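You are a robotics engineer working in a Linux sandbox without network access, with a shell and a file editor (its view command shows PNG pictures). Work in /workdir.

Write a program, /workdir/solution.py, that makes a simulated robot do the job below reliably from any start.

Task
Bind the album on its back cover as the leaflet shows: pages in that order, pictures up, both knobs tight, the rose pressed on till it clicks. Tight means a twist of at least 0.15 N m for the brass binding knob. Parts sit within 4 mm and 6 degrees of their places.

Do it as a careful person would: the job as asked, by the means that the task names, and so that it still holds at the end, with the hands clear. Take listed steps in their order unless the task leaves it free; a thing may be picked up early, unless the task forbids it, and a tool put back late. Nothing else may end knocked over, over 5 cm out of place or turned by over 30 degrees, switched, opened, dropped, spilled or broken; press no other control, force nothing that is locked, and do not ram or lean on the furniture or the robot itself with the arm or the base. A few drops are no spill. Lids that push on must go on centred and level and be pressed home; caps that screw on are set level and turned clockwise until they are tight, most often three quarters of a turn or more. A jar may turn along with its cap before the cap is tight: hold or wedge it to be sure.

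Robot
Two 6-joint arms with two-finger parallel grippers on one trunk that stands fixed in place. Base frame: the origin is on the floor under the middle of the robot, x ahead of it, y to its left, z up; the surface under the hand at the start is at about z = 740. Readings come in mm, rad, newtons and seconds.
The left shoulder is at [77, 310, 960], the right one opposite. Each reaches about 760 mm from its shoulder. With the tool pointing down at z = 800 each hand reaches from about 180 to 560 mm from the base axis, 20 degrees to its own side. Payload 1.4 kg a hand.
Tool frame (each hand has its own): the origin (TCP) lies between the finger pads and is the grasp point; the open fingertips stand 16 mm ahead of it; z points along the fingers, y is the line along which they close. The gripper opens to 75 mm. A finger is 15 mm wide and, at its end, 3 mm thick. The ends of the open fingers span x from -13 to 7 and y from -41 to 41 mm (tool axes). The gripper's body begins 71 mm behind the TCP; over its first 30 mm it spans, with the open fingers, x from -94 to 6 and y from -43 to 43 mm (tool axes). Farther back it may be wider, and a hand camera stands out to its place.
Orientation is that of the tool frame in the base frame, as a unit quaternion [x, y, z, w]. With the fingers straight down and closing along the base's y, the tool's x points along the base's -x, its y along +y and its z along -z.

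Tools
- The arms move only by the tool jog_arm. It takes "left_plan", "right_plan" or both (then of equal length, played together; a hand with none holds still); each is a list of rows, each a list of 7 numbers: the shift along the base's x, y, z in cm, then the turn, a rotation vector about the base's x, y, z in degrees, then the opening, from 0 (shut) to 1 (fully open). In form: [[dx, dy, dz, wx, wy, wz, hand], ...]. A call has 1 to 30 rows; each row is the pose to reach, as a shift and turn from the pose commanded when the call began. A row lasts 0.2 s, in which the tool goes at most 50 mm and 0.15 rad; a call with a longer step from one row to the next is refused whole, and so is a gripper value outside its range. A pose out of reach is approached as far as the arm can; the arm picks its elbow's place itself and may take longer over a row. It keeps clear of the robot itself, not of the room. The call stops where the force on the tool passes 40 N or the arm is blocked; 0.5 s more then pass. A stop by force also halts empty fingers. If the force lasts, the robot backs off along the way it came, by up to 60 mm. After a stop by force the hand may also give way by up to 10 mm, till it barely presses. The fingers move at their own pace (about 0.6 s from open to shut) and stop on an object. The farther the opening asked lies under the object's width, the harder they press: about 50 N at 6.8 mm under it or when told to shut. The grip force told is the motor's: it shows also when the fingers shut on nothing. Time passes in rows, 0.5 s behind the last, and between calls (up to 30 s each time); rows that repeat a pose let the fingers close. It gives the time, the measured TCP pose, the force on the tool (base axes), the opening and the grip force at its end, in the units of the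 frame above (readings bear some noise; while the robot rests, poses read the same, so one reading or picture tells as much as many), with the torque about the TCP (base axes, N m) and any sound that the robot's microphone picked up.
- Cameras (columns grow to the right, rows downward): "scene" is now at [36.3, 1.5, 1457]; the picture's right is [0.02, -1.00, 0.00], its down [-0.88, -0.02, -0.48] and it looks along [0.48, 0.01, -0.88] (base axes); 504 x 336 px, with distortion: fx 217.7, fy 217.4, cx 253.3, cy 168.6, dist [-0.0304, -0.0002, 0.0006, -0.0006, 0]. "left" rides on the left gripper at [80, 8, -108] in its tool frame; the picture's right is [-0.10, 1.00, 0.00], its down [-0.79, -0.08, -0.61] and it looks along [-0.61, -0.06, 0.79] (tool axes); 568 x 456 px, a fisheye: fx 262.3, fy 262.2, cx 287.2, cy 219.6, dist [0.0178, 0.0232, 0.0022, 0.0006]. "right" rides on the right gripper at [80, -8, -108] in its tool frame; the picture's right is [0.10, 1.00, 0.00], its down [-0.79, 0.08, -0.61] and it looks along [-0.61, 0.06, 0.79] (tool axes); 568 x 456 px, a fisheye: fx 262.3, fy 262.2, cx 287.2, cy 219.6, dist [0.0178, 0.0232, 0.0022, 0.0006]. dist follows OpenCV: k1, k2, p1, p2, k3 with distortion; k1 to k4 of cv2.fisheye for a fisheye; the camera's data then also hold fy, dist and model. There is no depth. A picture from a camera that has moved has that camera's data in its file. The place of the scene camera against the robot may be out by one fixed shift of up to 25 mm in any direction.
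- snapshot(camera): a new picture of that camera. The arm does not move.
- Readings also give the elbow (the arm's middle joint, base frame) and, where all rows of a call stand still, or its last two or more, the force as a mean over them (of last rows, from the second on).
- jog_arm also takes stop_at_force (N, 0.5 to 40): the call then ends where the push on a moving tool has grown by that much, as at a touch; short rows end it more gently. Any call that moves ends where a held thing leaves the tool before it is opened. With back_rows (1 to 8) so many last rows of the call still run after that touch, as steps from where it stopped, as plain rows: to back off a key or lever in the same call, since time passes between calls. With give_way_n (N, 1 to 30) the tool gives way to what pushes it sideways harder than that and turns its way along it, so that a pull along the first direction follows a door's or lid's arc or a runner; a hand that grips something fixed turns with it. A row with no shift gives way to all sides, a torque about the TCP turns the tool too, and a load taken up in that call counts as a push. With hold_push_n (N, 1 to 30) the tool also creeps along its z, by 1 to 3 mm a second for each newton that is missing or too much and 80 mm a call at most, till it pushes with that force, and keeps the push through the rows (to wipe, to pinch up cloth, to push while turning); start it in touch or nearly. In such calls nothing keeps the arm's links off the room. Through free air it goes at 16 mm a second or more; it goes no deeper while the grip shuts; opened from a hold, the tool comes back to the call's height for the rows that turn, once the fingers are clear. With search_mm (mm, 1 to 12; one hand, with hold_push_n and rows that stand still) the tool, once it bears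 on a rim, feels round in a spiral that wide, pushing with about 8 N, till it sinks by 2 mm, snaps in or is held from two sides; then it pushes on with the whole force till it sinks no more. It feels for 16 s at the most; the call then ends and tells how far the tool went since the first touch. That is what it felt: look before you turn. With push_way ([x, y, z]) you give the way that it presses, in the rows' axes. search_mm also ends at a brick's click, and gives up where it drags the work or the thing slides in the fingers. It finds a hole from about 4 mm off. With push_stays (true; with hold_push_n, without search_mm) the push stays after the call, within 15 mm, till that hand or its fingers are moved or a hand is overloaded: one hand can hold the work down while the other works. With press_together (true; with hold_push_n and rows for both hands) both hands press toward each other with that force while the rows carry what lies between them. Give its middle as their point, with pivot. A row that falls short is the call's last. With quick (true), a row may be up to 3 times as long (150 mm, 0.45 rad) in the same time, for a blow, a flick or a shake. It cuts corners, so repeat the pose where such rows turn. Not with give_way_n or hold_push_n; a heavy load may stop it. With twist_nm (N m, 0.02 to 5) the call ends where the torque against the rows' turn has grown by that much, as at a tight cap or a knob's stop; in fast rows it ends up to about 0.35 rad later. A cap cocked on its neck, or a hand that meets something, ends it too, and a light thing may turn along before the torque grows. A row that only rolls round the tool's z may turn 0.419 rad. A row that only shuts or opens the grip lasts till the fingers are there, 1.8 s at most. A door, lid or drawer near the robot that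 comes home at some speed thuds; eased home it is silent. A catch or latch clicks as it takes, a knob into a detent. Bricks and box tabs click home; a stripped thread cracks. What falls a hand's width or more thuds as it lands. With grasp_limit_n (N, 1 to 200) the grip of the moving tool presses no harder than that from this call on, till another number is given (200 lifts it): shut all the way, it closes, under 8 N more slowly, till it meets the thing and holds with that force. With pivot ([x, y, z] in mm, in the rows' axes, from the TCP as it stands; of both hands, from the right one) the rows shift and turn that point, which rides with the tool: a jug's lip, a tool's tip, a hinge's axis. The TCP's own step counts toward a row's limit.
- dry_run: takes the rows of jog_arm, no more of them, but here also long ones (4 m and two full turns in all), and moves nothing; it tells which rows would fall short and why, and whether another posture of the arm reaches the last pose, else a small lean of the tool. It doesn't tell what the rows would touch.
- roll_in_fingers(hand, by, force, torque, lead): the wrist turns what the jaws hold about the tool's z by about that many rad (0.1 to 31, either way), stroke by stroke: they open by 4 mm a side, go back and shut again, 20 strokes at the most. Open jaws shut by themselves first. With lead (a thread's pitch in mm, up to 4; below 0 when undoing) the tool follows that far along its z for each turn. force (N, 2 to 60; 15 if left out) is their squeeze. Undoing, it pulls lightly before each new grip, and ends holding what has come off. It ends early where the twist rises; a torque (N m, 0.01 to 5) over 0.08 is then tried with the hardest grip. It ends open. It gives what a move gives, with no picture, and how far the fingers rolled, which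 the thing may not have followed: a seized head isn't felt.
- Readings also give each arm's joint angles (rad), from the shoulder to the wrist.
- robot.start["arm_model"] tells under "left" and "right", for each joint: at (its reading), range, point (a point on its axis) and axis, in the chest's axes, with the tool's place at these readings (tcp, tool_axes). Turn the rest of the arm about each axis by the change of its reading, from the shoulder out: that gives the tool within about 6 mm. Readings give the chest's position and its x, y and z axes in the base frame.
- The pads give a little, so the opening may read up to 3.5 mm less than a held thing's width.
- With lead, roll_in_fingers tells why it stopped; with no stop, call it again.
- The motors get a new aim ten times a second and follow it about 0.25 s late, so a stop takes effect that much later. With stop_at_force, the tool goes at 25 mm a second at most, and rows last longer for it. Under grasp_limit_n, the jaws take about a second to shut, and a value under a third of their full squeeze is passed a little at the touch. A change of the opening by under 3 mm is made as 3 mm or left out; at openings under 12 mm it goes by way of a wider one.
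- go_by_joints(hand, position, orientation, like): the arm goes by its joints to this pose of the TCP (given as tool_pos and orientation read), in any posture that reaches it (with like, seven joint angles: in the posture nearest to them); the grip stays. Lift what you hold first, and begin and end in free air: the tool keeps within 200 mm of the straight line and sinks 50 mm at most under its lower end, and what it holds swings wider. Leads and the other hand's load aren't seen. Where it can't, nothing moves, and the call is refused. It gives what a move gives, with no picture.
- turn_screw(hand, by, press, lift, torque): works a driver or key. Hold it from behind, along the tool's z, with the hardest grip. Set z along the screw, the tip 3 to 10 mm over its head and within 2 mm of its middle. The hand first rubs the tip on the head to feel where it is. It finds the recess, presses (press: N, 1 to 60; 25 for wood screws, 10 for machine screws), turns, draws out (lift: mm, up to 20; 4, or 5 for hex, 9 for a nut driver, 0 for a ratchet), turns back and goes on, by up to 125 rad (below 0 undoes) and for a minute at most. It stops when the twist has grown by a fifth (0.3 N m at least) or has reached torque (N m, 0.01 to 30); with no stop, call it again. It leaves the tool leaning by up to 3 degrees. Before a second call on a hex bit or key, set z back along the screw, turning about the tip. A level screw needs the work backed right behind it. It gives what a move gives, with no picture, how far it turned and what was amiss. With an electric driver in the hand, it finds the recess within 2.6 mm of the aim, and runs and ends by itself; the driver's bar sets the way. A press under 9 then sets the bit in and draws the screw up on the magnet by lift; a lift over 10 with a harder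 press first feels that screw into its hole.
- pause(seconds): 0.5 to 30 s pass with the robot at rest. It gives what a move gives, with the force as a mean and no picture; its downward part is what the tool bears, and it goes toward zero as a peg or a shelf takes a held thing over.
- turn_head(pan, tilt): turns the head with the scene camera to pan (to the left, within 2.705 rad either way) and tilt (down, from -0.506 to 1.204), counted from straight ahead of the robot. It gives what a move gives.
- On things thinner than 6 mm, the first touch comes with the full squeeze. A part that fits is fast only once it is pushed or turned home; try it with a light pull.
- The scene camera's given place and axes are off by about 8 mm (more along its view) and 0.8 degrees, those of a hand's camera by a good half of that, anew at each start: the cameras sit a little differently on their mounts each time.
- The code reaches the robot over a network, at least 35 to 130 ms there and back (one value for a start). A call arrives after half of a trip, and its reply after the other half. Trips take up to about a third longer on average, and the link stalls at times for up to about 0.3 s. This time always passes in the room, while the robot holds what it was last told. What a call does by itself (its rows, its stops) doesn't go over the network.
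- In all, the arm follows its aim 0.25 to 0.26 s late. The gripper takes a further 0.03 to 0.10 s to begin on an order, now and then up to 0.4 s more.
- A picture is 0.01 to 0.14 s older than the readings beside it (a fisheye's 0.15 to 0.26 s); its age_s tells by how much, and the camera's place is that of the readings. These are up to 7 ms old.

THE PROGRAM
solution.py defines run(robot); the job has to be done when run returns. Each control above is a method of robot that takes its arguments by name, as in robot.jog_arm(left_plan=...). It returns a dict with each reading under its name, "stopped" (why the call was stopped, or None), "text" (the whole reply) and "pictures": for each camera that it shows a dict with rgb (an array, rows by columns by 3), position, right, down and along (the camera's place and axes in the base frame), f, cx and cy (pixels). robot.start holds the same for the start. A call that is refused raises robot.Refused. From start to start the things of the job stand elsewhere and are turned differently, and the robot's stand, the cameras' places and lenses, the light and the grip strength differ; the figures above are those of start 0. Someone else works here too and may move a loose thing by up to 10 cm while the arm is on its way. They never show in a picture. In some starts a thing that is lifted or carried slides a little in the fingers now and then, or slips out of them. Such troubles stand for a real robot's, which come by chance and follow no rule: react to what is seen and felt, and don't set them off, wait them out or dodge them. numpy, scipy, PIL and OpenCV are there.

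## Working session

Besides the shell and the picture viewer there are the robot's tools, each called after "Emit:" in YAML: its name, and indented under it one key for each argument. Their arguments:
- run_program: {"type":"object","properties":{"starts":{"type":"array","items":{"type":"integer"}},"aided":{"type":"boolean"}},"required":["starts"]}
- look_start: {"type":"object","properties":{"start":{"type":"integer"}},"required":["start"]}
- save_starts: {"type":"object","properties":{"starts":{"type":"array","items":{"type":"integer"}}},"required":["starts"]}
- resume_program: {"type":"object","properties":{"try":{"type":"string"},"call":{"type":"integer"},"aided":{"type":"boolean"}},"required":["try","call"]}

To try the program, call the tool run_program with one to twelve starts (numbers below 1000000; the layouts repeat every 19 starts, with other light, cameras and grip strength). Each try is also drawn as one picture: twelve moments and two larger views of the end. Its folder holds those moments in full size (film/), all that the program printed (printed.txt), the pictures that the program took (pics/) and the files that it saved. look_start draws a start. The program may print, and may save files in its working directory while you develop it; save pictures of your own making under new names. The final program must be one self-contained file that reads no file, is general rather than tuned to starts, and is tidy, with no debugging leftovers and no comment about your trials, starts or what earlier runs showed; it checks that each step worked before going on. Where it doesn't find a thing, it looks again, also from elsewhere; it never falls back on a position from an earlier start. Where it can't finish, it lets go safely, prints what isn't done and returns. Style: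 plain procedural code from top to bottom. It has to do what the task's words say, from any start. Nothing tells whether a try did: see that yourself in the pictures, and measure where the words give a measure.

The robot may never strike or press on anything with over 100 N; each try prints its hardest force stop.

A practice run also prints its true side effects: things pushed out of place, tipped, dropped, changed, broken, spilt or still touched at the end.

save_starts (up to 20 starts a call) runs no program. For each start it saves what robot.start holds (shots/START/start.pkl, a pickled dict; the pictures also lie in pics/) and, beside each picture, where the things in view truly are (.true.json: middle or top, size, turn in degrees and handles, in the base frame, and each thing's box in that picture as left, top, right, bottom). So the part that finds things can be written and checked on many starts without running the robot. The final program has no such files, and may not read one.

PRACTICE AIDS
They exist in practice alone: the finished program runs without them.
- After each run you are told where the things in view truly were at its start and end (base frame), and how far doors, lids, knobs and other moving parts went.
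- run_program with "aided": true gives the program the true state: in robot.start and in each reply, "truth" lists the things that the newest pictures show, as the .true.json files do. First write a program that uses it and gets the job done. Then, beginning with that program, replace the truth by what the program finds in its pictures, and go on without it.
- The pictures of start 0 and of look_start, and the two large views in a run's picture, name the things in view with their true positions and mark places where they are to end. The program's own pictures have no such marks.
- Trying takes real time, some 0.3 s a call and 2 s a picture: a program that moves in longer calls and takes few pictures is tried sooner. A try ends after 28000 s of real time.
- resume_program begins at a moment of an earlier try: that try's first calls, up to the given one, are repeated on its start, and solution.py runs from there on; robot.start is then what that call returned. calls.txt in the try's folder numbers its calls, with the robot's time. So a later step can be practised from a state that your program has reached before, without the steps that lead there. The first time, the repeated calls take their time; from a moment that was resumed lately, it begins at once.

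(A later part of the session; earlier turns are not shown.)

```bash
cd /workdir; cat src/c_cam.py src/d_setup.py
```

```text
# ---------------------------------------------------------------- cameras

def project(pic, points, camera=None):
    camera = pic["pose"] if camera is None else camera
    p = (np.asarray(points, float) - camera[:3, 3]) @ camera[:3, :3]
    k = pic["dist"]
    if pic["model"] == "fisheye":
        radius = np.hypot(p[..., 0], p[..., 1]) + 1e-9
        angle = np.arctan2(radius, p[..., 2])
        a2 = angle ** 2
        scale = angle * (1 + a2 * (k[0] + a2 * (k[1] + a2 * (k[2] + a2 * k[3])))) / radius
        x, y = p[..., 0] * scale, p[..., 1] * scale
    else:
        depth = np.maximum(p[..., 2], 1e-3)
        a, b = p[..., 0] / depth, p[..., 1] / depth
        r2 = np.minimum(a * a + b * b, 4)
        scale = 1 + r2 * (k[0] + r2 * (k[1] + r2 * k[4]))
        x = a * scale + 2 * k[2] * a * b + k[3] * (r2 + 2 * a * a)
        y = b * scale + k[2] * (r2 + 2 * b * b) + 2 * k[3] * a * b
    return np.stack([pic["f"] * x + pic["cx"], pic["fy"] * y + pic["cy"]], -1)


def fisheye_rays(pic):
    rows, columns = pic["rgb"].shape[:2]
    x, y = np.meshgrid((np.arange(columns) - pic["cx"]) / pic["f"], (np.arange(rows) - pic["cy"]) / pic["fy"])
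    radius = np.hypot(x, y) + 1e-9
    table = np.linspace(0, 1.6, 2000)
    angle = np.interp(radius, table * np.polyval([*pic["dist"][::-1], 1], table ** 2), table)
    return np.stack([x / radius * np.sin(angle), y / radius * np.sin(angle), np.cos(angle)], -1)


def on_plane(camera, rays, z):
    ways = rays @ camera[:3, :3].T
    return camera[:3, 3] + ways * ((z - camera[2, 3]) / np.minimum(ways[..., 2], -1e-3))[..., None]


def blur(image, sigma):
    return cv2.GaussianBlur(image, (0, 0), sigma)


def sample(image, pixels, smooth=False):
    pixels = pixels.astype(np.float32)
    return cv2.remap(image, pixels[..., 0], pixels[..., 1], cv2.INTER_CUBIC if smooth else cv2.INTER_LINEAR)


def plane_points(low, high, z, step):
    """A raster on a level plane; its rows run along x, its columns along y."""
    x, y = np.meshgrid(*map(np.arange, low[:2], high[:2], np.ones(2) * step), indexing="ij")
    return np.stack([x, y, np.full(x.shape, z)], -1)


def take_picture(robot, camera):
    pic = dict(robot.snapshot(camera=camera)["pictures"][camera], camera=camera)
    pic["pose"] = frame([pic["right"], pic["down"], pic["along"]], pic["position"])
    pic["colour"] = pic["rgb"].astype(np.float32)
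    pic["grey"] = pic["colour"] @ np.array([0.3, 0.55, 0.15], np.float32)
    return pic


def tint_of(colour):
    """Red over green and blue over green, as logarithms: this hardly changes in a shadow."""
    return np.log((np.maximum(colour[..., [0, 2]], 0) + 4) / (np.maximum(colour[..., 1:2], 0) + 4))


def gripper_mask(pic, arm):
    """The pixels that the gripper leaves free."""
    free = np.ones(pic["grey"].shape, np.uint8)
    shapes = [np.array([[x, y, z] for x in (-94, 6) for y in (-48, 48) for z in (-71, -101)], float)]
    for side in (-1, 1):
        outline = np.vstack([FINGER, [[10, 27, -71], [-66, 0, -71], [10, 0, -71]]])
        outline[:, 1] = side * (arm["width"] / 2 + outline[:, 1])
        shapes += [outline[1:6], outline[[0, 1, 5, 6, 7, 8]]]
    for shape in shapes:
        hull = cv2.convexHull(np.round(project(pic, shape, arm["mount"])).astype(np.int32))
        cv2.fillConvexPoly(free, hull, 0)
    free[int(project(pic, [6, 0, -71], arm["mount"])[1]):] = 0
    free &= arm["rays"][..., 2] > 0.47
    return cv2.erode(free, np.ones((5, 5)), borderValue=0) > 0


def find_edges(image, pixels, normals, reach, way=None):
    """For each point the strongest step in the image along its normal: offset in pixels, and height."""
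    offsets = np.arange(-reach - 1, reach + 1.1, 0.5)
    profile = sample(image, pixels[:, None] + offsets[None, :, None] * normals[:, None], True)
    steps = (profile[:, 2:] - profile[:, :-2]).reshape(len(pixels), len(offsets) - 2, -1)
    steps = length(steps) if way is None else np.einsum("nkc,nc->nk", steps, way)
    offsets = offsets[1:-1]
    peaks = (steps[:, 1:-1] >= steps[:, :-2]) & (steps[:, 1:-1] > steps[:, 2:])
    merit = np.where(peaks, steps[:, 1:-1] * np.exp(-0.5 * (offsets[1:-1] / reach) ** 2), 0)
    n, k = np.arange(len(pixels)), merit.argmax(1) + 1
    a, b, c = steps[n, k - 1], steps[n, k], steps[n, k + 1]
    fine = np.clip((a - c) / np.minimum(2 * (a - 2 * b + c), -1e-9), -0.5, 0.5)
    return offsets[k] + 0.5 * fine, np.where(merit.max(1) > 0, b, 0)


def outline_pixels(pic, points, outward, tangents, camera=None):
    """Where outline points show in the picture, and the outward normal there."""
    pixels = project(pic, points, camera)
    along = project(pic, points + 0.1 * tangents, camera) - pixels
    normals = np.stack([along[:, 1], -along[:, 0]], 1) / length(along)[:, None]
    side = np.sum(normals * (project(pic, points + 0.1 * outward, camera) - pixels), 1)
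    return pixels, normals * np.where(side < 0, -1, 1)[:, None]


def robust_step(jacobian, offsets, weights, prior, away, scale):
    """Least squares with little weight for outliers; away is how far the estimate is from its prior."""
    step = np.zeros(jacobian.shape[1])
    for spread in scale * np.array([4, 2, 1.4, 1, 1]):
        w = weights / (1 + ((offsets - jacobian @ step) / spread) ** 2) ** 2 / scale ** 2
        step = np.linalg.solve(jacobian.T @ (jacobian * w[:, None]) + prior, jacobian.T @ (w * offsets) - prior @ away)
    return step


def calibrate_mount(arm, pics):
    """Find where the camera sits on its hand from the outline of the open fingers."""
    points, outward, tangents = [], [], []
    for side in (-1, 1):
        corners = FINGER * [1, side, 1] + [0, side * OPENING / 2, 0]
        for a, b, count, out in zip(corners, corners[1:], (8, 10, 3, 4, 14), (side, side, 0, -side, -side)):
            shares = np.linspace(0.15, 0.85, count) if count > 3 else np.full(count, 0.5)
            points += [a + (b - a) * s for s in shares]
            tangents += [b - a] * count
            outward += [[0, out, 0] if out else [1, 0, 0]] * count
    points, outward, tangents = np.array(points), np.array(outward, float), np.array(tangents)
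    pic, told = pics[0], arm["told_mount"]
    grey = np.mean([p["grey"] for p in pics], 0)
    _, normals = outline_pixels(pic, points, outward, tangents, told)
    shifts = np.stack(np.meshgrid(np.arange(-9, 9.1, 0.6), np.arange(-9, 9.1, 0.6), np.arange(-18, 18.1, 1.2)), -1)
    shifts = shifts.reshape(-1, 3) @ told[:3, :3].T
    pixels = project(pic, points - shifts[:, None], told)
    level = np.log(blur(grey, 1) + 10)
    contrast = sample(level, pixels + 1.5 * normals) - sample(level, pixels - 1.5 * normals)
    mount = nudge(told, shifts[np.clip(contrast, -0.1, 0.5).sum(1).argmax()])
    prior = np.diag(np.r_[[10.0] * 3, np.radians([0.15] * 3)] ** -2)
    for reach in (4, 3, 2, 2):
        pixels, normals = outline_pixels(pic, points, outward, tangents, mount)
        offsets, heights = find_edges(blur(grey, 0.6), pixels, normals, reach, np.ones((len(points), 1)))
        jacobian = np.stack([np.sum((project(pic, points, nudge(mount, d)) - pixels) * normals, 1) / 1e-4
                             for d in np.eye(6) * 1e-4], 1)
        mount = nudge(mount, robust_step(jacobian, offsets, heights > 2.5, prior, gap(mount, told), 0.5))
    arm["mount"] = mount
    return np.mean((np.abs(offsets) < 1) & (heights > 2.5)) > 0.6


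# ---------------------------------------------------------------- locating a hand camera on the board's grid

def board_pixels(pic, arm, camera):
    """The pixels that show bare board. Also notes the board's tint in the picture."""
    spots = on_plane(camera, arm["rays"], BOARD_Z)
    inside = np.all(np.abs(spots[..., :2] - world["board"]) < BOARD_HALF, -1) & pic["free"]
    near = length(spots - camera[:3, 3]) < 2.4 * (camera[2, 3] - BOARD_Z)
    tint, light = tint_of(blur(pic["colour"], 1.5)), blur(pic["grey"], 3)
    expected = arm.get("tint", np.array([-0.05, -0.05]))
    like = inside & (length(tint - expected) < (0.12 if "tint" in arm else 0.4))
    pic["tint"] = expected
    if like.sum() < 500:
        return like & False
    counts, xs, ys = np.histogram2d(*tint[like].T, bins=80, range=[[-0.8, 0.8]] * 2, weights=light[like] ** 2)
    i, j = np.unravel_index(blur(counts, 1).argmax(), counts.shape)
    pic["tint"] = np.median(tint[like & (length(tint - [xs[i] + 0.01, ys[j] + 0.01]) < 0.08)], 0)
    bare = inside & near & (length(tint - pic["tint"]) < 0.11)
    bare &= np.hypot(*np.gradient(np.log(blur(pic["grey"], 1.3) + 4))) < 0.035
    if bare.any():
        bare &= light > 0.4 * np.percentile(light[bare], 70)
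    bare = cv2.morphologyEx(bare.astype(np.uint8), cv2.MORPH_CLOSE, np.ones((3, 3)))
    return cv2.erode(bare, np.ones((7, 7))) > 0


def line_image(pic, bare, sigma):
    """Thin bright lines on the bare board, and the noise in that image."""
    mask = bare.astype(np.float32)
    fine, wide = (blur(pic["grey"] * mask, s) / (blur(mask, s) + 1e-3) for s in (sigma, 2.5 * sigma))
    lines = (fine - wide) * mask
    noise = 1.48 * np.median(np.abs(lines[bare])) + 1e-3
    return np.clip(lines, -4 * noise, 4 * noise).astype(np.float32), noise


def search_grid_attitude(pic, arm, camera, bare, span):
    """The tilt, turn and height of the camera that make the grid square and of the right size."""
    lines, _ = line_image(pic, bare, 1.0)
    spots = on_plane(camera, arm["rays"][bare], BOARD_Z)
    middle = np.average(spots, 0, length(spots - camera[:3, 3]) ** -4)
    raster = plane_points(middle - 128, middle + 127.5, BOARD_Z, 1.0)
    window = np.exp(-0.5 * (length(raster - middle) / 75) ** 2).astype(np.float32)
    turns, scales = np.meshgrid(np.radians(np.arange(-span, span + 0.1, 0.4)), np.arange(0.87, 1.15, 0.007))

    def squareness(tilt_x, tilt_y):
        tilted = nudge(camera, np.radians([0, 0, 0, tilt_x, tilt_y, 0]))
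        image = cv2.copyMakeBorder(sample(lines, project(pic, raster, tilted)) * window, 0, 256, 0, 256, 0)
        spectrum = np.fft.fftshift(length(cv2.dft(image, flags=cv2.DFT_COMPLEX_OUTPUT)))
        score = sum(sample(spectrum, 256 + (512 * order / GRID / scales)[..., None] * np.dstack([np.sin(a), np.cos(a)]))
                    for order in (2, 3, 4) for a in (turns, turns + np.pi / 2))
        best = np.unravel_index(score.argmax(), score.shape)
        return score[best], tilt_x, tilt_y, turns[best], scales[best]

    tilts = np.arange(-span, span + 0.1, 2)
    best = max(squareness(a, b) for a in tilts for b in tilts)
    for step in (1, 0.5):
        best = max(squareness(best[1] + a * step, best[2] + b * step) for a in (-1, 0, 1) for b in (-1, 0, 1))
    _, tilt_x, tilt_y, turn, scale = best
    camera = nudge(camera, np.radians([0, 0, 0, tilt_x, tilt_y, 0]))
    return nudge(camera, np.array([0, 0, (camera[2, 3] - BOARD_Z) * (1 / scale - 1), 0, 0, -turn]))


def fit_grid(pic, arm, camera, bare, prior):
    """Refine the camera's pose on the grid lines. Returns it and how far the lines stand out of the noise."""
    corner = world["board"] - BOARD_HALF
    rays = arm["rays"][bare]
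    light = blur(pic["grey"], 3)[bare]
    spots = on_plane(camera, rays, BOARD_Z)
    votes = line_image(pic, bare, 1.0)[0][bare] * length(spots - camera[:3, 3]) ** -2
    for axis in (0, 1):
        phase = np.bincount(((spots[:, axis] - corner[axis]) * 4 // 1).astype(int) % 80, votes, 80)
        phase = np.convolve(np.tile(phase, 3), np.hanning(13), "same")[80:160]
        camera = nudge(camera, -np.eye(3)[axis] * wrap((phase.argmax() + 0.5) / 4, GRID))
    first = camera
    for sigma, rounds in ((2.2, 3), (1.4, 3), (0.9, 5)):
        lines, noise = line_image(pic, bare, sigma)
        lines, noise = lines[bare], noise * 3.5 * sigma
        narrow, wide = np.hypot(sigma, 0.9), np.hypot(2.5 * sigma, 0.9)
        for _ in range(rounds):
            spots = on_plane(camera, rays, BOARD_Z)
            sight = spots - camera[:3, 3]
            model, jacobian = 0, 0
            for axis in (0, 1):
                normal = np.eye(3)[axis] - np.outer(sight[:, axis] / sight[:, 2], UP)
                zoom = pic["f"] / length(sight) / length(normal)
                off = wrap(spots[:, axis] - corner[axis], GRID) * zoom
                a, b = (np.exp(-0.5 * (off / s) ** 2) / s for s in (narrow, wide))
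                model = model + light * zoom * (a - b)
                slope = light * zoom ** 2 * off * (b / wide ** 2 - a / narrow ** 2)
                jacobian = jacobian + slope[:, None] * np.hstack([normal, np.cross(sight, normal)])
            gain = model @ lines / (model @ model)
            if gain <= 0:
                return camera, 0.0
            jacobian = jacobian * gain / noise
            camera = nudge(camera, np.linalg.solve(jacobian.T @ jacobian + prior, jacobian.T @ (lines - gain * model)
                                                   / noise - prior @ gap(camera, first)))
    return camera, gain * length(model) / noise


# Lightness at half weight and two colour differences, so that a part's edge outweighs its shadow's.
EDGE_CHANNELS = np.array([[1 / 6, 1, 0], [1 / 6, -1, -1], [1 / 6, 0, 1]], np.float32)
GRID_PRIOR = np.diag(np.r_[3, 3, 2, np.radians([0.6] * 3)] ** -2)


def hand_picture(robot, arm):
    pic = take_picture(robot, arm["hand"])
    if "rays" not in arm:
        arm["rays"] = fisheye_rays(pic)
    pic.update(read=pic["pose"] @ inverse(arm["told_mount"]), q=arm["q"], free=gripper_mask(pic, arm))
    pic["read"][:3, 3] = arm["read"][:3, 3]
    pic["edges"] = blur(np.sqrt(pic["colour"] + 2), 0.6) @ EDGE_CHANNELS
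    pic["pose"] = nudge(pic["read"], reading_error(arm, arm["q"])) @ arm["mount"]
    return pic


def keep_sample(arm, pic):
    arm["samples"].append((pic["q"], error_terms(arm, pic["q"]), pic["read"], pic["pose"]))
    arm["tint"] = pic["tint"]
    learn_errors(arm)


def pick_cell(pic, camera, expected, doubt):
    """The grid repeats. Shift the camera by whole cells, so that the board's edges and the back cover show in their places."""
    raster = plane_points(world["board"] - BOARD_HALF - 60, world["board"] + BOARD_HALF + 60, BOARD_Z, 4.0)
    pixels, ways = project(pic, raster, camera), camera[:3, 3] - raster
    seen = (sample(pic["free"].astype(np.float32), pixels) > 0.99) & (ways[..., 2] > 0.45 * length(ways))
    colour = sample(blur(pic["colour"], 1), pixels)
    tint = tint_of(colour) - pic["tint"]
    board, wood = seen & (length(tint * [1, 0.6]) < 0.045), seen & within(tint, *WOOD)
    board &= colour[..., 1] > 0.5 * np.median(colour[board, 1]) if board.any() else False

    def misfit(shift):
        places = raster[board] + shift
        wrong = np.sum((off_board(places) > 4) | (box_distance(places[:, :2] - world["jig"], COVER_HALF) < -4))
        wrong += np.sum(off_board(raster[wood] + shift) < -4)
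        return wrong / 10 + 3 * np.log1p(((camera[:2, 3] + shift[:2] - expected[:2, 3]) / (doubt[:2] + 2)) ** 2 / 2).sum()

    shifts = plane_points([-GRID] * 2, [GRID + 1] * 2, 0, GRID).reshape(-1, 3)
    trace("cell", np.sort([misfit(s) for s in shifts])[:3], min(shifts, key=misfit), level=3)
    return nudge(camera, min(shifts, key=misfit))


def look(robot, arm):
    """A picture of a hand's camera with its true pose. "located" tells whether the grid confirmed that pose."""
    pic = hand_picture(robot, arm)
    expected = pic["pose"]
    terms = error_terms(arm, arm["q"])
    doubt = np.sqrt(np.diag(terms @ arm["doubt"] @ terms.T) + ERROR_NOISE ** 2)
    bare = board_pixels(pic, arm, expected)
    pic["located"] = False
    if bare.sum() > 2500:
        starts = [lambda: expected, lambda: search_grid_attitude(pic, arm, expected, bare, 2)]
        for start in starts[::-1] if doubt[3:].max() > 0.008 else starts:
            camera, score = fit_grid(pic, arm, start(), bare, GRID_PRIOR)
            if score > 10:
                camera = pick_cell(pic, camera, expected, doubt)
            change = np.abs(gap(camera, expected))
            trace("look", score, change * D6, doubt * D6, level=3)
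            if score > 10 and np.all(change < np.r_[7, 7, 7, [0.025] * 3] + 4 * doubt * [1, 1, 1, 0.5, 0.5, 0.5]):
                pic.update(pose=camera, located=True)
                keep_sample(arm, pic)
                break
    pic["tool"] = pic["pose"] @ inverse(arm["mount"])
    return pic


# ---------------------------------------------------------------- getting to know the place

def bearing_to(arm, place):
    out = np.asarray(place)[:2] - arm["points"][0, :2]
    return np.degrees(np.arctan2(out[1], out[0]))


def back_cover_match(pic, middle, reach, step):
    """The place near middle that looks most like the dark back cover in its four light brackets."""
    half = np.array([80.0, 102.0])
    raster = plane_points(middle - reach - half, middle + reach + half, BOARD_Z + 4, step)
    pixels = project(pic, raster)
    image = np.log(sample(pic["grey"], pixels) + 10)
    x, y = np.abs(plane_points(-half, half + step / 2, 0, step)[..., :2]).transpose(2, 0, 1)
    template = np.where((x < 57.5) & (y < 80), -1.0, np.where((x > 33) & (x < 68) & (y > 56) & (y < 91), 0.3, 0))
    if "free" in pic:
        seen = sample(pic["free"].astype(np.float32), pixels) > 0.99
        image = np.where(seen, image, np.median(image[seen]) - 0.4)
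    score = cv2.matchTemplate(image.astype(np.float32), template.astype(np.float32), cv2.TM_CCOEFF_NORMED)
    i, j = np.unravel_index(score.argmax(), score.shape)
    return raster[i, j, :2] + half, score[i, j]


def find_back_cover(robot):
    for pan, tilt in ((0.15, 1.0), (-0.2, 0.9), (0.5, 0.9)):
        robot.turn_head(pan=pan, tilt=tilt)
        place, score = back_cover_match(take_picture(robot, "scene"), np.array([480.0, 50.0]), np.array([200, 400]), 2.5)
        if score > 0.6:
            world["jig"], world["board"] = place, place + BOARD_FROM_JIG
            return True
    return False


def view_pose(arm, place, turn, height, back):
    """A pose that looks at place with the hand turned from its bearing; the fingers stay behind the place."""
    yaw = bearing_to(arm, place) + turn
    ahead = np.array([np.cos(np.radians(yaw)), np.sin(np.radians(yaw))])
    for pitch in (0, 10, 20, 30, 40):
        spot = np.asarray(place)[:2] + ahead * (back - 2.5 * pitch)
        T = hand_pose([*spot, height], yaw, pitch)
        q = solve_joints(arm, T)
        if q[2] > 0.6 and q[3] < 1.48:
            return T
    return None


def calibrate(robot, arm):
    """Look at the back cover from several sides, to tie the arm's readings and its camera to the board."""
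    pics = []
    for turn in (0, 45, -45, 20, -20, 65, -65):
        T = view_pose(arm, world["jig"], turn, 900, 30)
        if T is None or not travel(robot, arm, T, OPENING):
            continue
        pic = hand_picture(robot, arm)
        bare = board_pixels(pic, arm, pic["pose"])
        if bare.sum() < 5000:
            continue
        pic["pose"] = search_grid_attitude(pic, arm, pic["pose"], bare, 4 if pics else 8)
        place, match = back_cover_match(pic, world["jig"], 60, 1.0)
        if match < 0.6:
            continue
        if not any(other["samples"] for other in arms.values()):
            world["jig"], world["board"] = place, place + BOARD_FROM_JIG
        pic["pose"] = nudge(pic["pose"], np.r_[world["jig"] - place, 0])
        bare = board_pixels(pic, arm, pic["pose"])
        pic["pose"], score = fit_grid(pic, arm, pic["pose"], bare, GRID_PRIOR / 10)
        trace("calibrate", arm["hand"], turn, match, score)
        if score < 10:
            continue
        pic["located"] = True
        pics.append(pic)
        mounted = calibrate_mount(arm, pics)
        keep_sample(arm, pic)
        if len(pics) >= 3 and mounted:
            return pics
    return None


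def survey(robot, arm):
    """Pictures of the arm's side of the board."""
    pics = []
    for dx, dy, pitch in ((-110, 150, 0), (-110, 350, 0), (20, 380, 20), (20, 150, 20)):
        place = np.maximum(world["jig"] + [dx, dy * SIDE[arm["hand"]]], [320, -np.inf])
        poses = [hand_pose([place[0] - back, place[1], 910], bearing_to(arm, place) / 2, pitch) for back in range(0, 200, 20)]
        for T, q in zip(poses, solve_joints(arm, np.array(poses))):
            if q[2] > 0.6:
                if travel(robot, arm, T, 0):
                    pics.append(look(robot, arm))
                break
    return pics
```

```bash
cd /workdir; cat src/e_parts.py
```

```text
# ---------------------------------------------------------------- the parts and where they stand

def box_distance(points, half):
    """Level distance from a rectangle about the origin; negative inside."""
    d = np.abs(points[..., :2]) - half
    return length(np.maximum(d, 0)) + np.minimum(d.max(-1), 0)


def off_board(points):
    return box_distance(np.asarray(points)[..., :2] - world["board"], BOARD_HALF)


def is_page(kind):
    return "half" in PARTS[kind]


def holes_of(kind):
    return np.c_[HOLES, [0, 0]] if is_page(kind) else np.zeros((1, 3))


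def blocks_of(thing):
    """Rounded upright boxes that enclose a thing: pose, half sizes, corner radius, height."""
    part, T = PARTS[thing["kind"]], thing["pose"]
    if is_page(thing["kind"]):
        plaque = T @ pose([*PLAQUE_AT, 0])
        blocks = [(T, part["half"], 0, part["slab"]), (plaque, PLAQUE_HALF, 0, part["plaque"])]
        return blocks + [(plaque, np.zeros(2), STUD_RADIUS, part["height"])] * (thing["kind"] == "front cover")
    return [(T, np.zeros(2), part["radius"], part["height"])]


def album_blocks():
    blocks = [(pose([*world["jig"], BOARD_Z]), JIG_HALF, 0, COVER_SLAB)]
    blocks += [(world["album"] @ pose([*hole, 0]), np.zeros(2), COLLAR_RADIUS + 1, POST_TOP) for hole in HOLES]
    return blocks + [block for thing in world["placed"] for block in blocks_of(thing)]


def clearance(points, blocks, margin=0.0):
    """How far each point stays from the nearest block, when the blocks are widened by margin."""
    least = np.full(points.shape[:-1], 100.0)
    for T, half, radius, height in blocks:
        local = apply(inverse(T), points)
        least = np.minimum(least, np.maximum(box_distance(local, half) - radius - margin, local[..., 2] - height))
    return least


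def hide_blocks(pic, blocks):
    """The free pixels of a picture that these blocks don't cover."""
    free = pic["free"].astype(np.uint8)
    ways = np.exp(1j * np.linspace(0, 2 * np.pi, 24, endpoint=False))
    ways = np.stack([ways.real, ways.imag], 1)
    for T, half, radius, height in blocks:
        rim = ways / np.abs(ways).max(1, keepdims=True) * half + ways * radius
        pixels = project(pic, apply(T, [[*p, z] for p in rim for z in (0, height)]))
        cv2.fillConvexPoly(free, cv2.convexHull(np.round(pixels).astype(np.int32)), 0)
    return free > 0


def ground_height(points, thing):
    """The height of whatever the thing could lie on at these points."""
    heights = np.where(off_board(points) < 0, BOARD_Z, TABLE_Z)
    kind, flat = thing["kind"], points.reshape(-1, 3)[:, :2]
    later = list(PARTS)[list(PARTS).index(kind) + 1:] if is_page(kind) else PARTS
    below = [other for other in world["loose"] if is_page(other["kind"]) and other["kind"] in later] + world["placed"]
    blocks = [(world["album"], COVER_HALF, 0, COVER_SLAB)] + [block for other in below for block in blocks_of(other)]
    for T, half, radius, height in blocks + album_blocks()[1:3] * is_page(kind):
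        if length(T[:2, 3] - flat[0]) < length(half) + radius + length(np.ptp(flat, axis=0)):
            local = (points[..., :2] - T[:2, 3]) @ T[:2, :2]
            top = np.round(T[2, 3] + height + local @ T[2, :2], 1)
            heights = np.where(box_distance(local, half) < radius, np.maximum(heights, top), heights)
    return heights


def axis_pose(middle, axis, kind, yaw=0.0):
    """The pose of a part with its middle and its axis as given."""
    turn = np.cross(UP, axis)
    turn *= np.arccos(min(axis[2], 1)) / max(length(turn), 1e-9)
    return nudge(pose(middle, yaw), np.r_[0, 0, 0, turn]) @ pose(-UP * PARTS[kind]["height"] / 2)


def rest_pose(thing, place, yaw=0.0):
    """How a part comes to rest with its middle over place: flat, or leaning on an edge."""
    kind = thing["kind"]
    half, radius = PARTS[kind].get("half", np.zeros(2)), PARTS[kind].get("radius", 0)
    under = plane_points(-half - radius, half + radius + 0.1, 0, 2.0 if is_page(kind) else 0.75).reshape(-1, 3)
    under = under[box_distance(under, half) <= radius]
    spots = apply(pose([0, 0, 0], yaw), under)
    heights = ground_height(spots + [*place, 0], thing)
    if np.ptp(heights) < 1.5:
        return pose([*place, heights.max()], yaw)
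    slope = linprog([0, 0, 1], -spots - UP, -heights, bounds=(None, None)).x[:2]
    if length(slope) < 0.01:
        return pose([*place, heights.max()], yaw)
    downhill = np.r_[-slope / length(slope), 0]
    leans = np.radians(np.arange(0, 48, 1.5))
    poses = [axis_pose([*place, 0], UP * np.cos(lean) + downhill * np.sin(lean), kind, yaw) for lean in leans]
    points = np.array([apply(T, under) for T in poses])
    lifts = (ground_height(points, thing) - points[..., 2]).max(1)
    return nudge(poses[lifts.argmin()], UP * lifts.min())


def middle_of(thing):
    return apply(thing["pose"], UP * PARTS[thing["kind"]]["height"] / 2)


# ---------------------------------------------------------------- finding parts in a view from above

def top_view(pics, low, high):
    """The pictures laid flat and blended, with the board as neutral grey. "sight" is low where the view is slanted."""
    points = plane_points(low, high, BOARD_Z + 8, 1.0)
    on_album = box_distance(points[..., :2] - world["album"][:2, 3], COVER_HALF) < 0
    tops = [thing["pose"][2, 3] + PARTS[thing["kind"]]["slab"] for thing in world["placed"] if is_page(thing["kind"])]
    points[on_album, 2] = max(tops, default=BOARD_Z + COVER_SLAB) + 8
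    colour, weights, sight = 0, 1e-12, 0
    for pic in pics:
        pixels = project(pic, points)
        ways = pic["pose"][:3, 3] - points
        free, bare = (sample(np.float32(mask), pixels) > 0.99 for mask in (pic["free"], hide_blocks(pic, album_blocks()[1:])))
        steep = ways[..., 2] / length(ways) * np.where(on_album, free, bare)
        weight = np.where(steep > 0.5, (steep * 200 / length(ways)) ** 8, 0)
        balance = np.exp(-np.array([pic["tint"][0], 0, pic["tint"][1]]))
        colour = colour + sample(pic["colour"], pixels) * balance * weight[..., None]
        weights, sight = weights + weight, np.maximum(sight, steep)
    colour = (colour / weights[..., None]).astype(np.float32)
    sight = sight * (points[..., 0] > world["board"][0] - BOARD_HALF[0] - 25)
    return dict(points=points, colour=colour, tint=tint_of(blur(colour, 0.8)), sight=sight, seen=sight > 0.5)


def ring_mean(image, inner, outer, sector=None):
    """Around each pixel the mean over a ring, or over one sixth of it."""
    x, y = np.mgrid[-int(outer):int(outer) + 1, -int(outer):int(outer) + 1]
    kernel = (np.hypot(x, y) >= inner) & (np.hypot(x, y) <= outer)
    if sector is not None:
        kernel &= np.arctan2(y, x) % (2 * np.pi) // (np.pi / 3) == sector
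    return cv2.filter2D(image.astype(np.float32), -1, (kernel / kernel.sum()).astype(np.float32))


def within(tint, low, high):
    return np.all((tint > low) & (tint < high), -1)


def find_page(view, kind):
    """The best match of a rectangle of the page's colour with the plaque left out: score, place and yaw."""
    part = PARTS[kind]
    like = length(view["tint"] - part["tint"]) < 0.45 * length(np.array(part["tint"]))
    evidence = cv2.blur((np.where(like, 1.0, -1.0) * view["seen"]).astype(np.float32), (3, 3))[::3, ::3]
    evidence = cv2.copyMakeBorder(evidence, 38, 38, 38, 38, cv2.BORDER_CONSTANT, value=0)
    raster = plane_points([-114, -114], [115, 115], 0, 3.0)
    best = -1, None, None
    for yaw in range(0, 360, 4) if (like & view["seen"]).sum() > 4000 else ():
        local = apply(pose([0, 0, 0], -yaw), raster)
        outside = box_distance(local, part["half"])
        inside = np.minimum(-outside, box_distance(local[..., :2] - PLAQUE_AT, PLAQUE_HALF))
        template = np.tanh(inside / 3) * np.clip((15 - outside) / 6, 0, 1)
        score = cv2.matchTemplate(evidence, (template / np.abs(template).sum()).astype(np.float32), cv2.TM_CCORR)
        i, j = np.unravel_index(score.argmax(), score.shape)
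        if score[i, j] > best[0]:
            best = score[i, j], view["points"][3 * i, 3 * j, :2], yaw
    return best


def round_part_scores(view):
    """For each round part a map of how well it fits at each place; above 0.55 counts as found."""
    tint, points = view["tint"], view["points"] * [1, 1, 0] + TABLE_Z * UP
    pages = [blocks_of(thing)[0] for thing in world["loose"] if is_page(thing["kind"])]
    on_pages, on_album = clearance(points, pages) < 2, clearance(points, album_blocks()[:1]) < 0
    seen = view["seen"] & ~on_pages & ~(on_album & (parts_left("front cover") > 0))
    light = np.log(view["colour"][..., 0] + 10)
    label = box_distance(points[..., :2] - world["board"] - LABEL_AT, LABEL_HALF) < 6
    wood = within(tint, *WOOD)
    brass = within(tint, [0.05, -3.0], [0.8, -0.65]) & seen
    petals = within(tint, [0.05, -0.3], [0.2, 0.08]) | (view["colour"][..., 1] > 235) & within(tint, [-0.1, -0.12], [0.2, 0.2])
    petals &= (np.hypot(*np.gradient(blur(light, 0.8))) > 0.018) & seen & ~label
    ground = within(tint, [-0.15, -0.25], [0.05, 0.12]) | within(tint, [0.17, -3.0], [0.8, -0.15]) | label | on_album | ~seen
    hole = ring_mean(light, 0, 2)
    on_cover = box_distance(points[..., :2] - world["album"][:2, 3], COVER_HALF) < -7
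    alone = (on_pages | on_cover) * (0.7 - 2 * ring_mean(wood, 12, 15))
    ring = [np.minimum(ring_mean(wood, 5, 7.5, k), np.maximum((ring_mean(light, 5, 7.5, k) - hole) / 0.5, alone)) for k in range(6)]
    rose = [0.95 * ring_mean(petals, 0, 13)] + [ring_mean(ground, 27, 35, k) for k in range(6)]
    scores = dict(ring=np.min(ring, 0), knob=ring_mean(brass, 0, 11) - 0.7 * ring_mean(brass, 17, 22), rose=np.min(rose, 0))
    possible = (ring_mean(view["seen"], 0, 8) > 0.99) & (clearance(points, album_blocks()[1:3]) > 6) & (off_board(points) < 130)
    doubt = sum(0.2 * (length((points - place)[..., :2]) < 12) for place in world["mirages"])
    return {kind: score * possible - doubt for kind, score in scores.items()}


def parts_left(kind):
    return PARTS[kind]["count"] - sum(thing["kind"] == kind for thing in world["placed"])


def remove(things, thing):
    things[:] = [other for other in things if other is not thing]


def notice_parts(pics, middle, reach):
    """Bring the list of loose parts up to date with these pictures, around middle."""
    view = top_view(pics, middle - reach, middle + reach)

    def keep(kind, found):
        unseen = []
        for old in [thing for thing in world["loose"] if thing["kind"] == kind]:
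            remove(world["loose"], old)
            index = np.round(middle_of(old)[:2] - middle + reach).astype(int)
            patch = view["sight"][max(0, index[0] - 12):max(0, index[0] + 12), max(0, index[1] - 12):max(0, index[1] + 12)]
            in_view = patch.shape == (24, 24) and patch.min() > 0.72 and not is_page(kind)
            if not in_view and all(length(middle_of(old) - middle_of(new)) > 18 for new in found):
                unseen.append(old)
        world["loose"] += (found + unseen if is_page(kind) else unseen + found)[:parts_left(kind)]

    for kind in filter(is_page, PARTS):
        score, place, yaw = find_page(view, kind) if parts_left(kind) else (0, None, None)
        trace("page", kind, score, level=2)
        keep(kind, [dict(kind=kind, pose=pose([*place, BOARD_Z], yaw))] if score > 0.45 else [])
    for kind, score in round_part_scores(view).items():
        found = []
        while score.max() > 0.55 and len(found) < parts_left(kind):
            peak = view["points"][np.unravel_index(score.argmax(), score.shape)]
            near = length((view["points"] - peak)[..., :2]) < 1.7 * PARTS[kind]["radius"]
            place = view["points"][near & (score > 0.85 * score.max())].mean(0)[:2]
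            found.append(dict(kind=kind, pose=rest_pose(dict(kind=kind), place), score=score.max()))
            score[near] = 0
        trace(kind, [round(float(f["score"]), 2) for f in found], "rest", score.max(), level=2)
        keep(kind, found)


# ---------------------------------------------------------------- measuring a pose from outlines

def box_outline(eye, middle, half, low, high, share=0.9):
    """The outline of an upright box as seen from eye: rows of point, outward direction and tangent."""
    rows = []
    for axis in (0, 1):
        for sign in (-1, 1):
            out, along = sign * np.eye(3)[axis], np.eye(3)[1 - axis]
            z = low if (eye[axis] - middle[axis]) * sign > half[axis] else high
            rows += [[np.r_[middle, z] + out * half[axis] + along * s, out, along]
                     for s in np.linspace(-share, share, int(half[1 - axis] / 3.5)) * half[1 - axis]]
    return np.array(rows)


def round_outline(eye, middle, radius, low, high, count):
    angles = np.linspace(0, 2 * np.pi, count, endpoint=False)
    out = np.stack([np.cos(angles), np.sin(angles), np.zeros(count)], 1)
    points = np.r_[middle, 0] + radius * out
    points[:, 2] = np.where(np.sum(out * (eye - points), 1) > 0, low, high)
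    return np.stack([points, out, np.cross(UP, out)], 1)


def post_outline(eye, middle, low):
    side = np.cross(UP, eye - np.r_[middle, 0])
    side /= length(side)
    heights = np.r_[np.arange(COLLAR_Z - 6, low, -3.0), np.linspace(COLLAR_Z + 0.5, POST_TOP - 0.5, 6)]
    radii = np.interp(heights, [COLLAR_Z - 1, COLLAR_Z, POST_TOP], [SHAFT_RADIUS, COLLAR_RADIUS, TIP_RADIUS])
    rows = [[np.r_[middle, z] + s * side * radius, s * side, UP] for s in (-1, 1) for z, radius in zip(heights, radii)]
    tip = round_outline(eye, middle, TIP_RADIUS, -1, POST_TOP, 16)
    return np.concatenate([rows, tip[tip[:, 0, 2] > 0]])


def outline_of(kind, eye):
    part, origin = PARTS[kind], np.zeros(2)
    if is_page(kind):
        rows = [box_outline(eye, origin, part["half"], 0, part["slab"]),
                box_outline(eye, PLAQUE_AT, PLAQUE_HALF, part["slab"], part["plaque"])]
        rows += [round_outline(eye, hole, part["hole"], part["slab"], part["slab"], 12) for hole in HOLES]
    elif kind == "ring":
        rows = [round_outline(eye, origin, *part["rim"], 40), round_outline(eye, origin, *part["bore"], 20)]
    else:
        rows = [round_outline(eye, origin, *part["rim"], 48)]
    return np.concatenate(rows)


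def visible_outline(pic, T, kind):
    """Points, pixels and normals of the outline that a part at T would show. The album counts as a kind too."""
    eye = apply(inverse(T), pic["pose"][:3, 3])
    if kind == "album":
        edge = box_outline(eye, np.zeros(2), COVER_HALF, 0, COVER_SLAB, 0.55)
        bare = hide_blocks(pic, [block for thing in world["placed"] for block in blocks_of(thing)])
        rows = [edge[sample(bare.astype(np.float32), project(pic, apply(T, edge[None, :, 0])))[0] > 0.99]]
        top = max([thing["pose"][2, 3] + 8 - BOARD_Z for thing in world["placed"]] + [COVER_SLAB + 8])
        rows = np.concatenate(rows + [post_outline(eye, hole, top) for hole in HOLES[2 - parts_left("knob"):]])
    else:
        rows = outline_of(kind, eye)
    points = apply(T, rows[:, 0])
    pixels, normals = outline_pixels(pic, points, rows[:, 1] @ T[:3, :3].T, rows[:, 2] @ T[:3, :3].T)
    seen = sample(pic["free"].astype(np.float32), pixels[None])[0] > 0.99
    return points[seen], pixels[seen], normals[seen]


def outline_contrast(pics, T, kind):
    steps = [0.0] * 10
    for pic in pics:
        _, pixels, normals = visible_outline(pic, T, kind)
        if len(pixels):
            inner, outer = sample(pic["edges"], np.array([pixels - 1.2 * normals, pixels + 1.2 * normals]))
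            steps += list(np.minimum(length(outer - inner), 2.5))
    return np.mean(steps)


def fit_pose(pics, T, kind, doubt, reaches):
    """Move a pose onto the edges in the pictures. doubt is how far it may be off, in mm and degrees.

    Returns the pose and the share of its outline that lies on an edge.
    """
    first, prior = T, np.diag(np.r_[doubt[:3], np.radians(doubt[3:])] ** -2.0)
    for reach in reaches:
        rows = [np.zeros((0, 8))]
        for pic in pics:
            points, pixels, normals = visible_outline(pic, T, kind)
            if len(points):
                offsets, heights = find_edges(pic["edges"], pixels, normals, reach)
                slope = np.stack([np.sum((project(pic, points + d) - pixels) * normals, 1) for d in np.eye(3) / 100], 1) * 100
                rows.append(np.c_[slope, np.cross(points - T[:3, 3], slope), offsets, heights])
        rows = np.vstack(rows)
        if len(rows) < 12:
            return first, 0.0
        weights = np.clip((rows[:, 7] - 0.25) / 0.6, 0, 1)
        T = nudge(T, robust_step(rows[:, :6], rows[:, 6], weights, prior, gap(T, first), max(0.7, reach / 4)))
    return T, np.mean((np.abs(rows[:, 6]) < 1.1) & (rows[:, 7] > 0.3))


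def fit_near(pics, T, kind, doubt):
    """Like fit_pose, searching close by and, where that fits clearly better, farther off."""
    close, far = (fit_pose(pics, T, kind, doubt, reaches) for reaches in ((5, 3, 2, 2), (14, 8, 5, 3, 2, 2)))
    return far if far[1] > close[1] + 0.1 else close


def facing(pic, middle, half):
    """The line of sight to middle, two directions across it, and the pixels of a raster that lies in them."""
    way = middle - pic["pose"][:3, 3]
    way /= length(way)
    across = np.linalg.svd(way[None])[2][1:]
    return way, across, project(pic, middle + plane_points([-half] * 2, [half + 0.1] * 2, 0, 0.5)[..., :2] @ across)


def roughness(pic, middle):
    """Petals are shaded all over; the plaque, which has their colour, is smooth."""
    light = blur(np.log(sample(pic["grey"], facing(pic, middle, 11)[2]) + 10), 1.5)
    return np.percentile(np.abs(light - blur(light, 5)), 30)


def rose_match(pic, middle, axes):
    """How well a rose with each of these axes fits the picture, as maps across the line of sight through middle."""
    way, across, pixels = facing(pic, middle, 48)
    colour, free = sample(blur(pic["colour"], 0.8), pixels), sample(pic["free"].astype(np.float32), pixels)
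    tint = tint_of(colour) - pic["tint"]
    unfaded = np.clip((262 - colour.max(-1, keepdims=True)) / 35, 0, 1)
    petal = np.clip(1 - length((tint - unfaded * PETAL_TINT) / PETAL_SPREAD), -1, 1)
    yellow = np.clip((blur(tint[..., 1], 12) - blur(tint[..., 1], 3)) / 0.06, -1, 1)
    green = within(tint, [-3, -3], [-0.05, -0.25]) - 0.15
    raster = plane_points([-28, -28], [28.1, 28.1], 0, 0.5)[..., :2]

    def patch(axis, z, radius, half_height):
        shape = across @ (radius ** 2 * np.eye(3) + (half_height ** 2 - radius ** 2) * np.outer(axis, axis)) @ across.T
        spots = raster - across @ axis * (z - PARTS["rose"]["height"] / 2)
        return np.clip(0.5 + (1 - np.sqrt(np.sum(spots @ np.linalg.inv(shape) * spots, -1))) * radius / 2.5, 0, 1)

    maps = []
    for axis in axes:
        blossom = patch(axis, *BLOSSOM)
        heart = patch(axis, *ROSE_HEART) * np.clip((-way @ axis - 0.3) / 0.3, 0, 1)
        inside, around = blossom - heart, patch(axis, *np.add(BLOSSOM, [0, 7, 7])) - blossom
        layers = ((petal, inside / inside.sum() - around / around.sum()), (yellow, heart / 1000),
                  (green, patch(axis, *ROSE_BASE) * (1 - blossom) / 750))
        maps.append(sum(cv2.matchTemplate(np.float32(image * free), np.float32(shape), cv2.TM_CCORR) for image, shape in layers))
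    return across, maps


def measure_rose(pics, thing, reach):
    """The rose's pose and how well it fits. Several pictures also tell whether it stands or lies on its side."""
    middle, axes = middle_of(thing), [thing["pose"][:3, 2]]
    if len(pics) > 1:
        axes = [UP] + [np.array([np.cos(a), np.sin(a), 1]) / np.sqrt(2) for a in np.radians(np.arange(0, 360, 10))]
    places = plane_points(middle - reach, middle + reach + 0.1, 0, 0.5)
    matches = [rose_match(pic, middle, axes) for pic in pics]
    best = 0, middle, axes[0]
    for k, axis in enumerate(axes if pics else []):
        heights = middle[2:] if len(pics) == 1 else np.unique(ground_height(places, thing).round()) + (10 if k == 0 else 12)
        for z in heights:
            spots = places + z * UP
            score = np.mean([sample(maps[k], (40 + 2 * (spots - middle) @ across.T)[..., ::-1]) for across, maps in matches], 0)
            if score.max() > best[0]:
                best = score.max(), spots[score > score.max() - 0.01].mean(0), axis
    return axis_pose(best[1], best[2], "rose"), best[0]


def measure_loose(pics, thing, reach):
    """Measure a part that lies within reach of where it is thought to be. Returns whether it is there."""
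    kind, T = thing["kind"], thing["pose"]
    if is_page(kind):
        starts = T, rest_pose(thing, middle_of(thing)[:2], yaw_of(T))
        T, share = max((fit_pose(pics, T, kind, [5] * 6, (2 * reach, reach, 3, 2, 2)) for T in starts), key=lambda fit: fit[1])
    elif kind == "rose":
        T, share = measure_rose(pics, thing, reach)
        share *= len(pics) < 2 or np.mean([roughness(pic, apply(T, BLOSSOM[0] * UP)) for pic in pics]) > 0.015
    else:
        shifts = plane_points([-reach] * 2, [reach + 0.1] * 2, 0, 1.0).reshape(-1, 3)
        poses = [nudge(T, s) if thing.get("on_post") else rest_pose(thing, (middle_of(thing) + s)[:2]) for s in shifts]
        T = max(poses, key=lambda T: outline_contrast(pics, T, kind))
        T, share = fit_pose(pics, T, kind, FLAT_DOUBT if tilt_of(T) < 1 else [1, 1, 1, 3, 3, 0.02], (2, 2, 2))
    trace("measured", kind, T[:3, 3], yaw_of(T), tilt_of(T), share, level=2)
    if share > 0.55:
        thing["pose"] = T
    return share > 0.55


def measure_album(pics):
    T, share = fit_near(pics, world["album"], "album", [1.2, 1.2, 0.02, 0.02, 0.02, 0.7])
    trace("album", T[:2, 3] - world["jig"], yaw_of(T), share, level=2)
    if share > 0.5:
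        world["album"] = T


def is_at(pics, kind, goal):
    """Whether the pictures show a part of this kind at the pose goal."""
    T, share = fit_near(pics, goal, kind, [2] * 6 if is_page(kind) else FLAT_DOUBT)
    trace("is at", kind, gap(T, goal) * D6, share)
    miss = apply(T, holes_of(kind)) - apply(goal, holes_of(kind))
    return share > 0.55 and length(miss).max() < (4 if is_page(kind) else 6) and tilt_of(T) < 3
```

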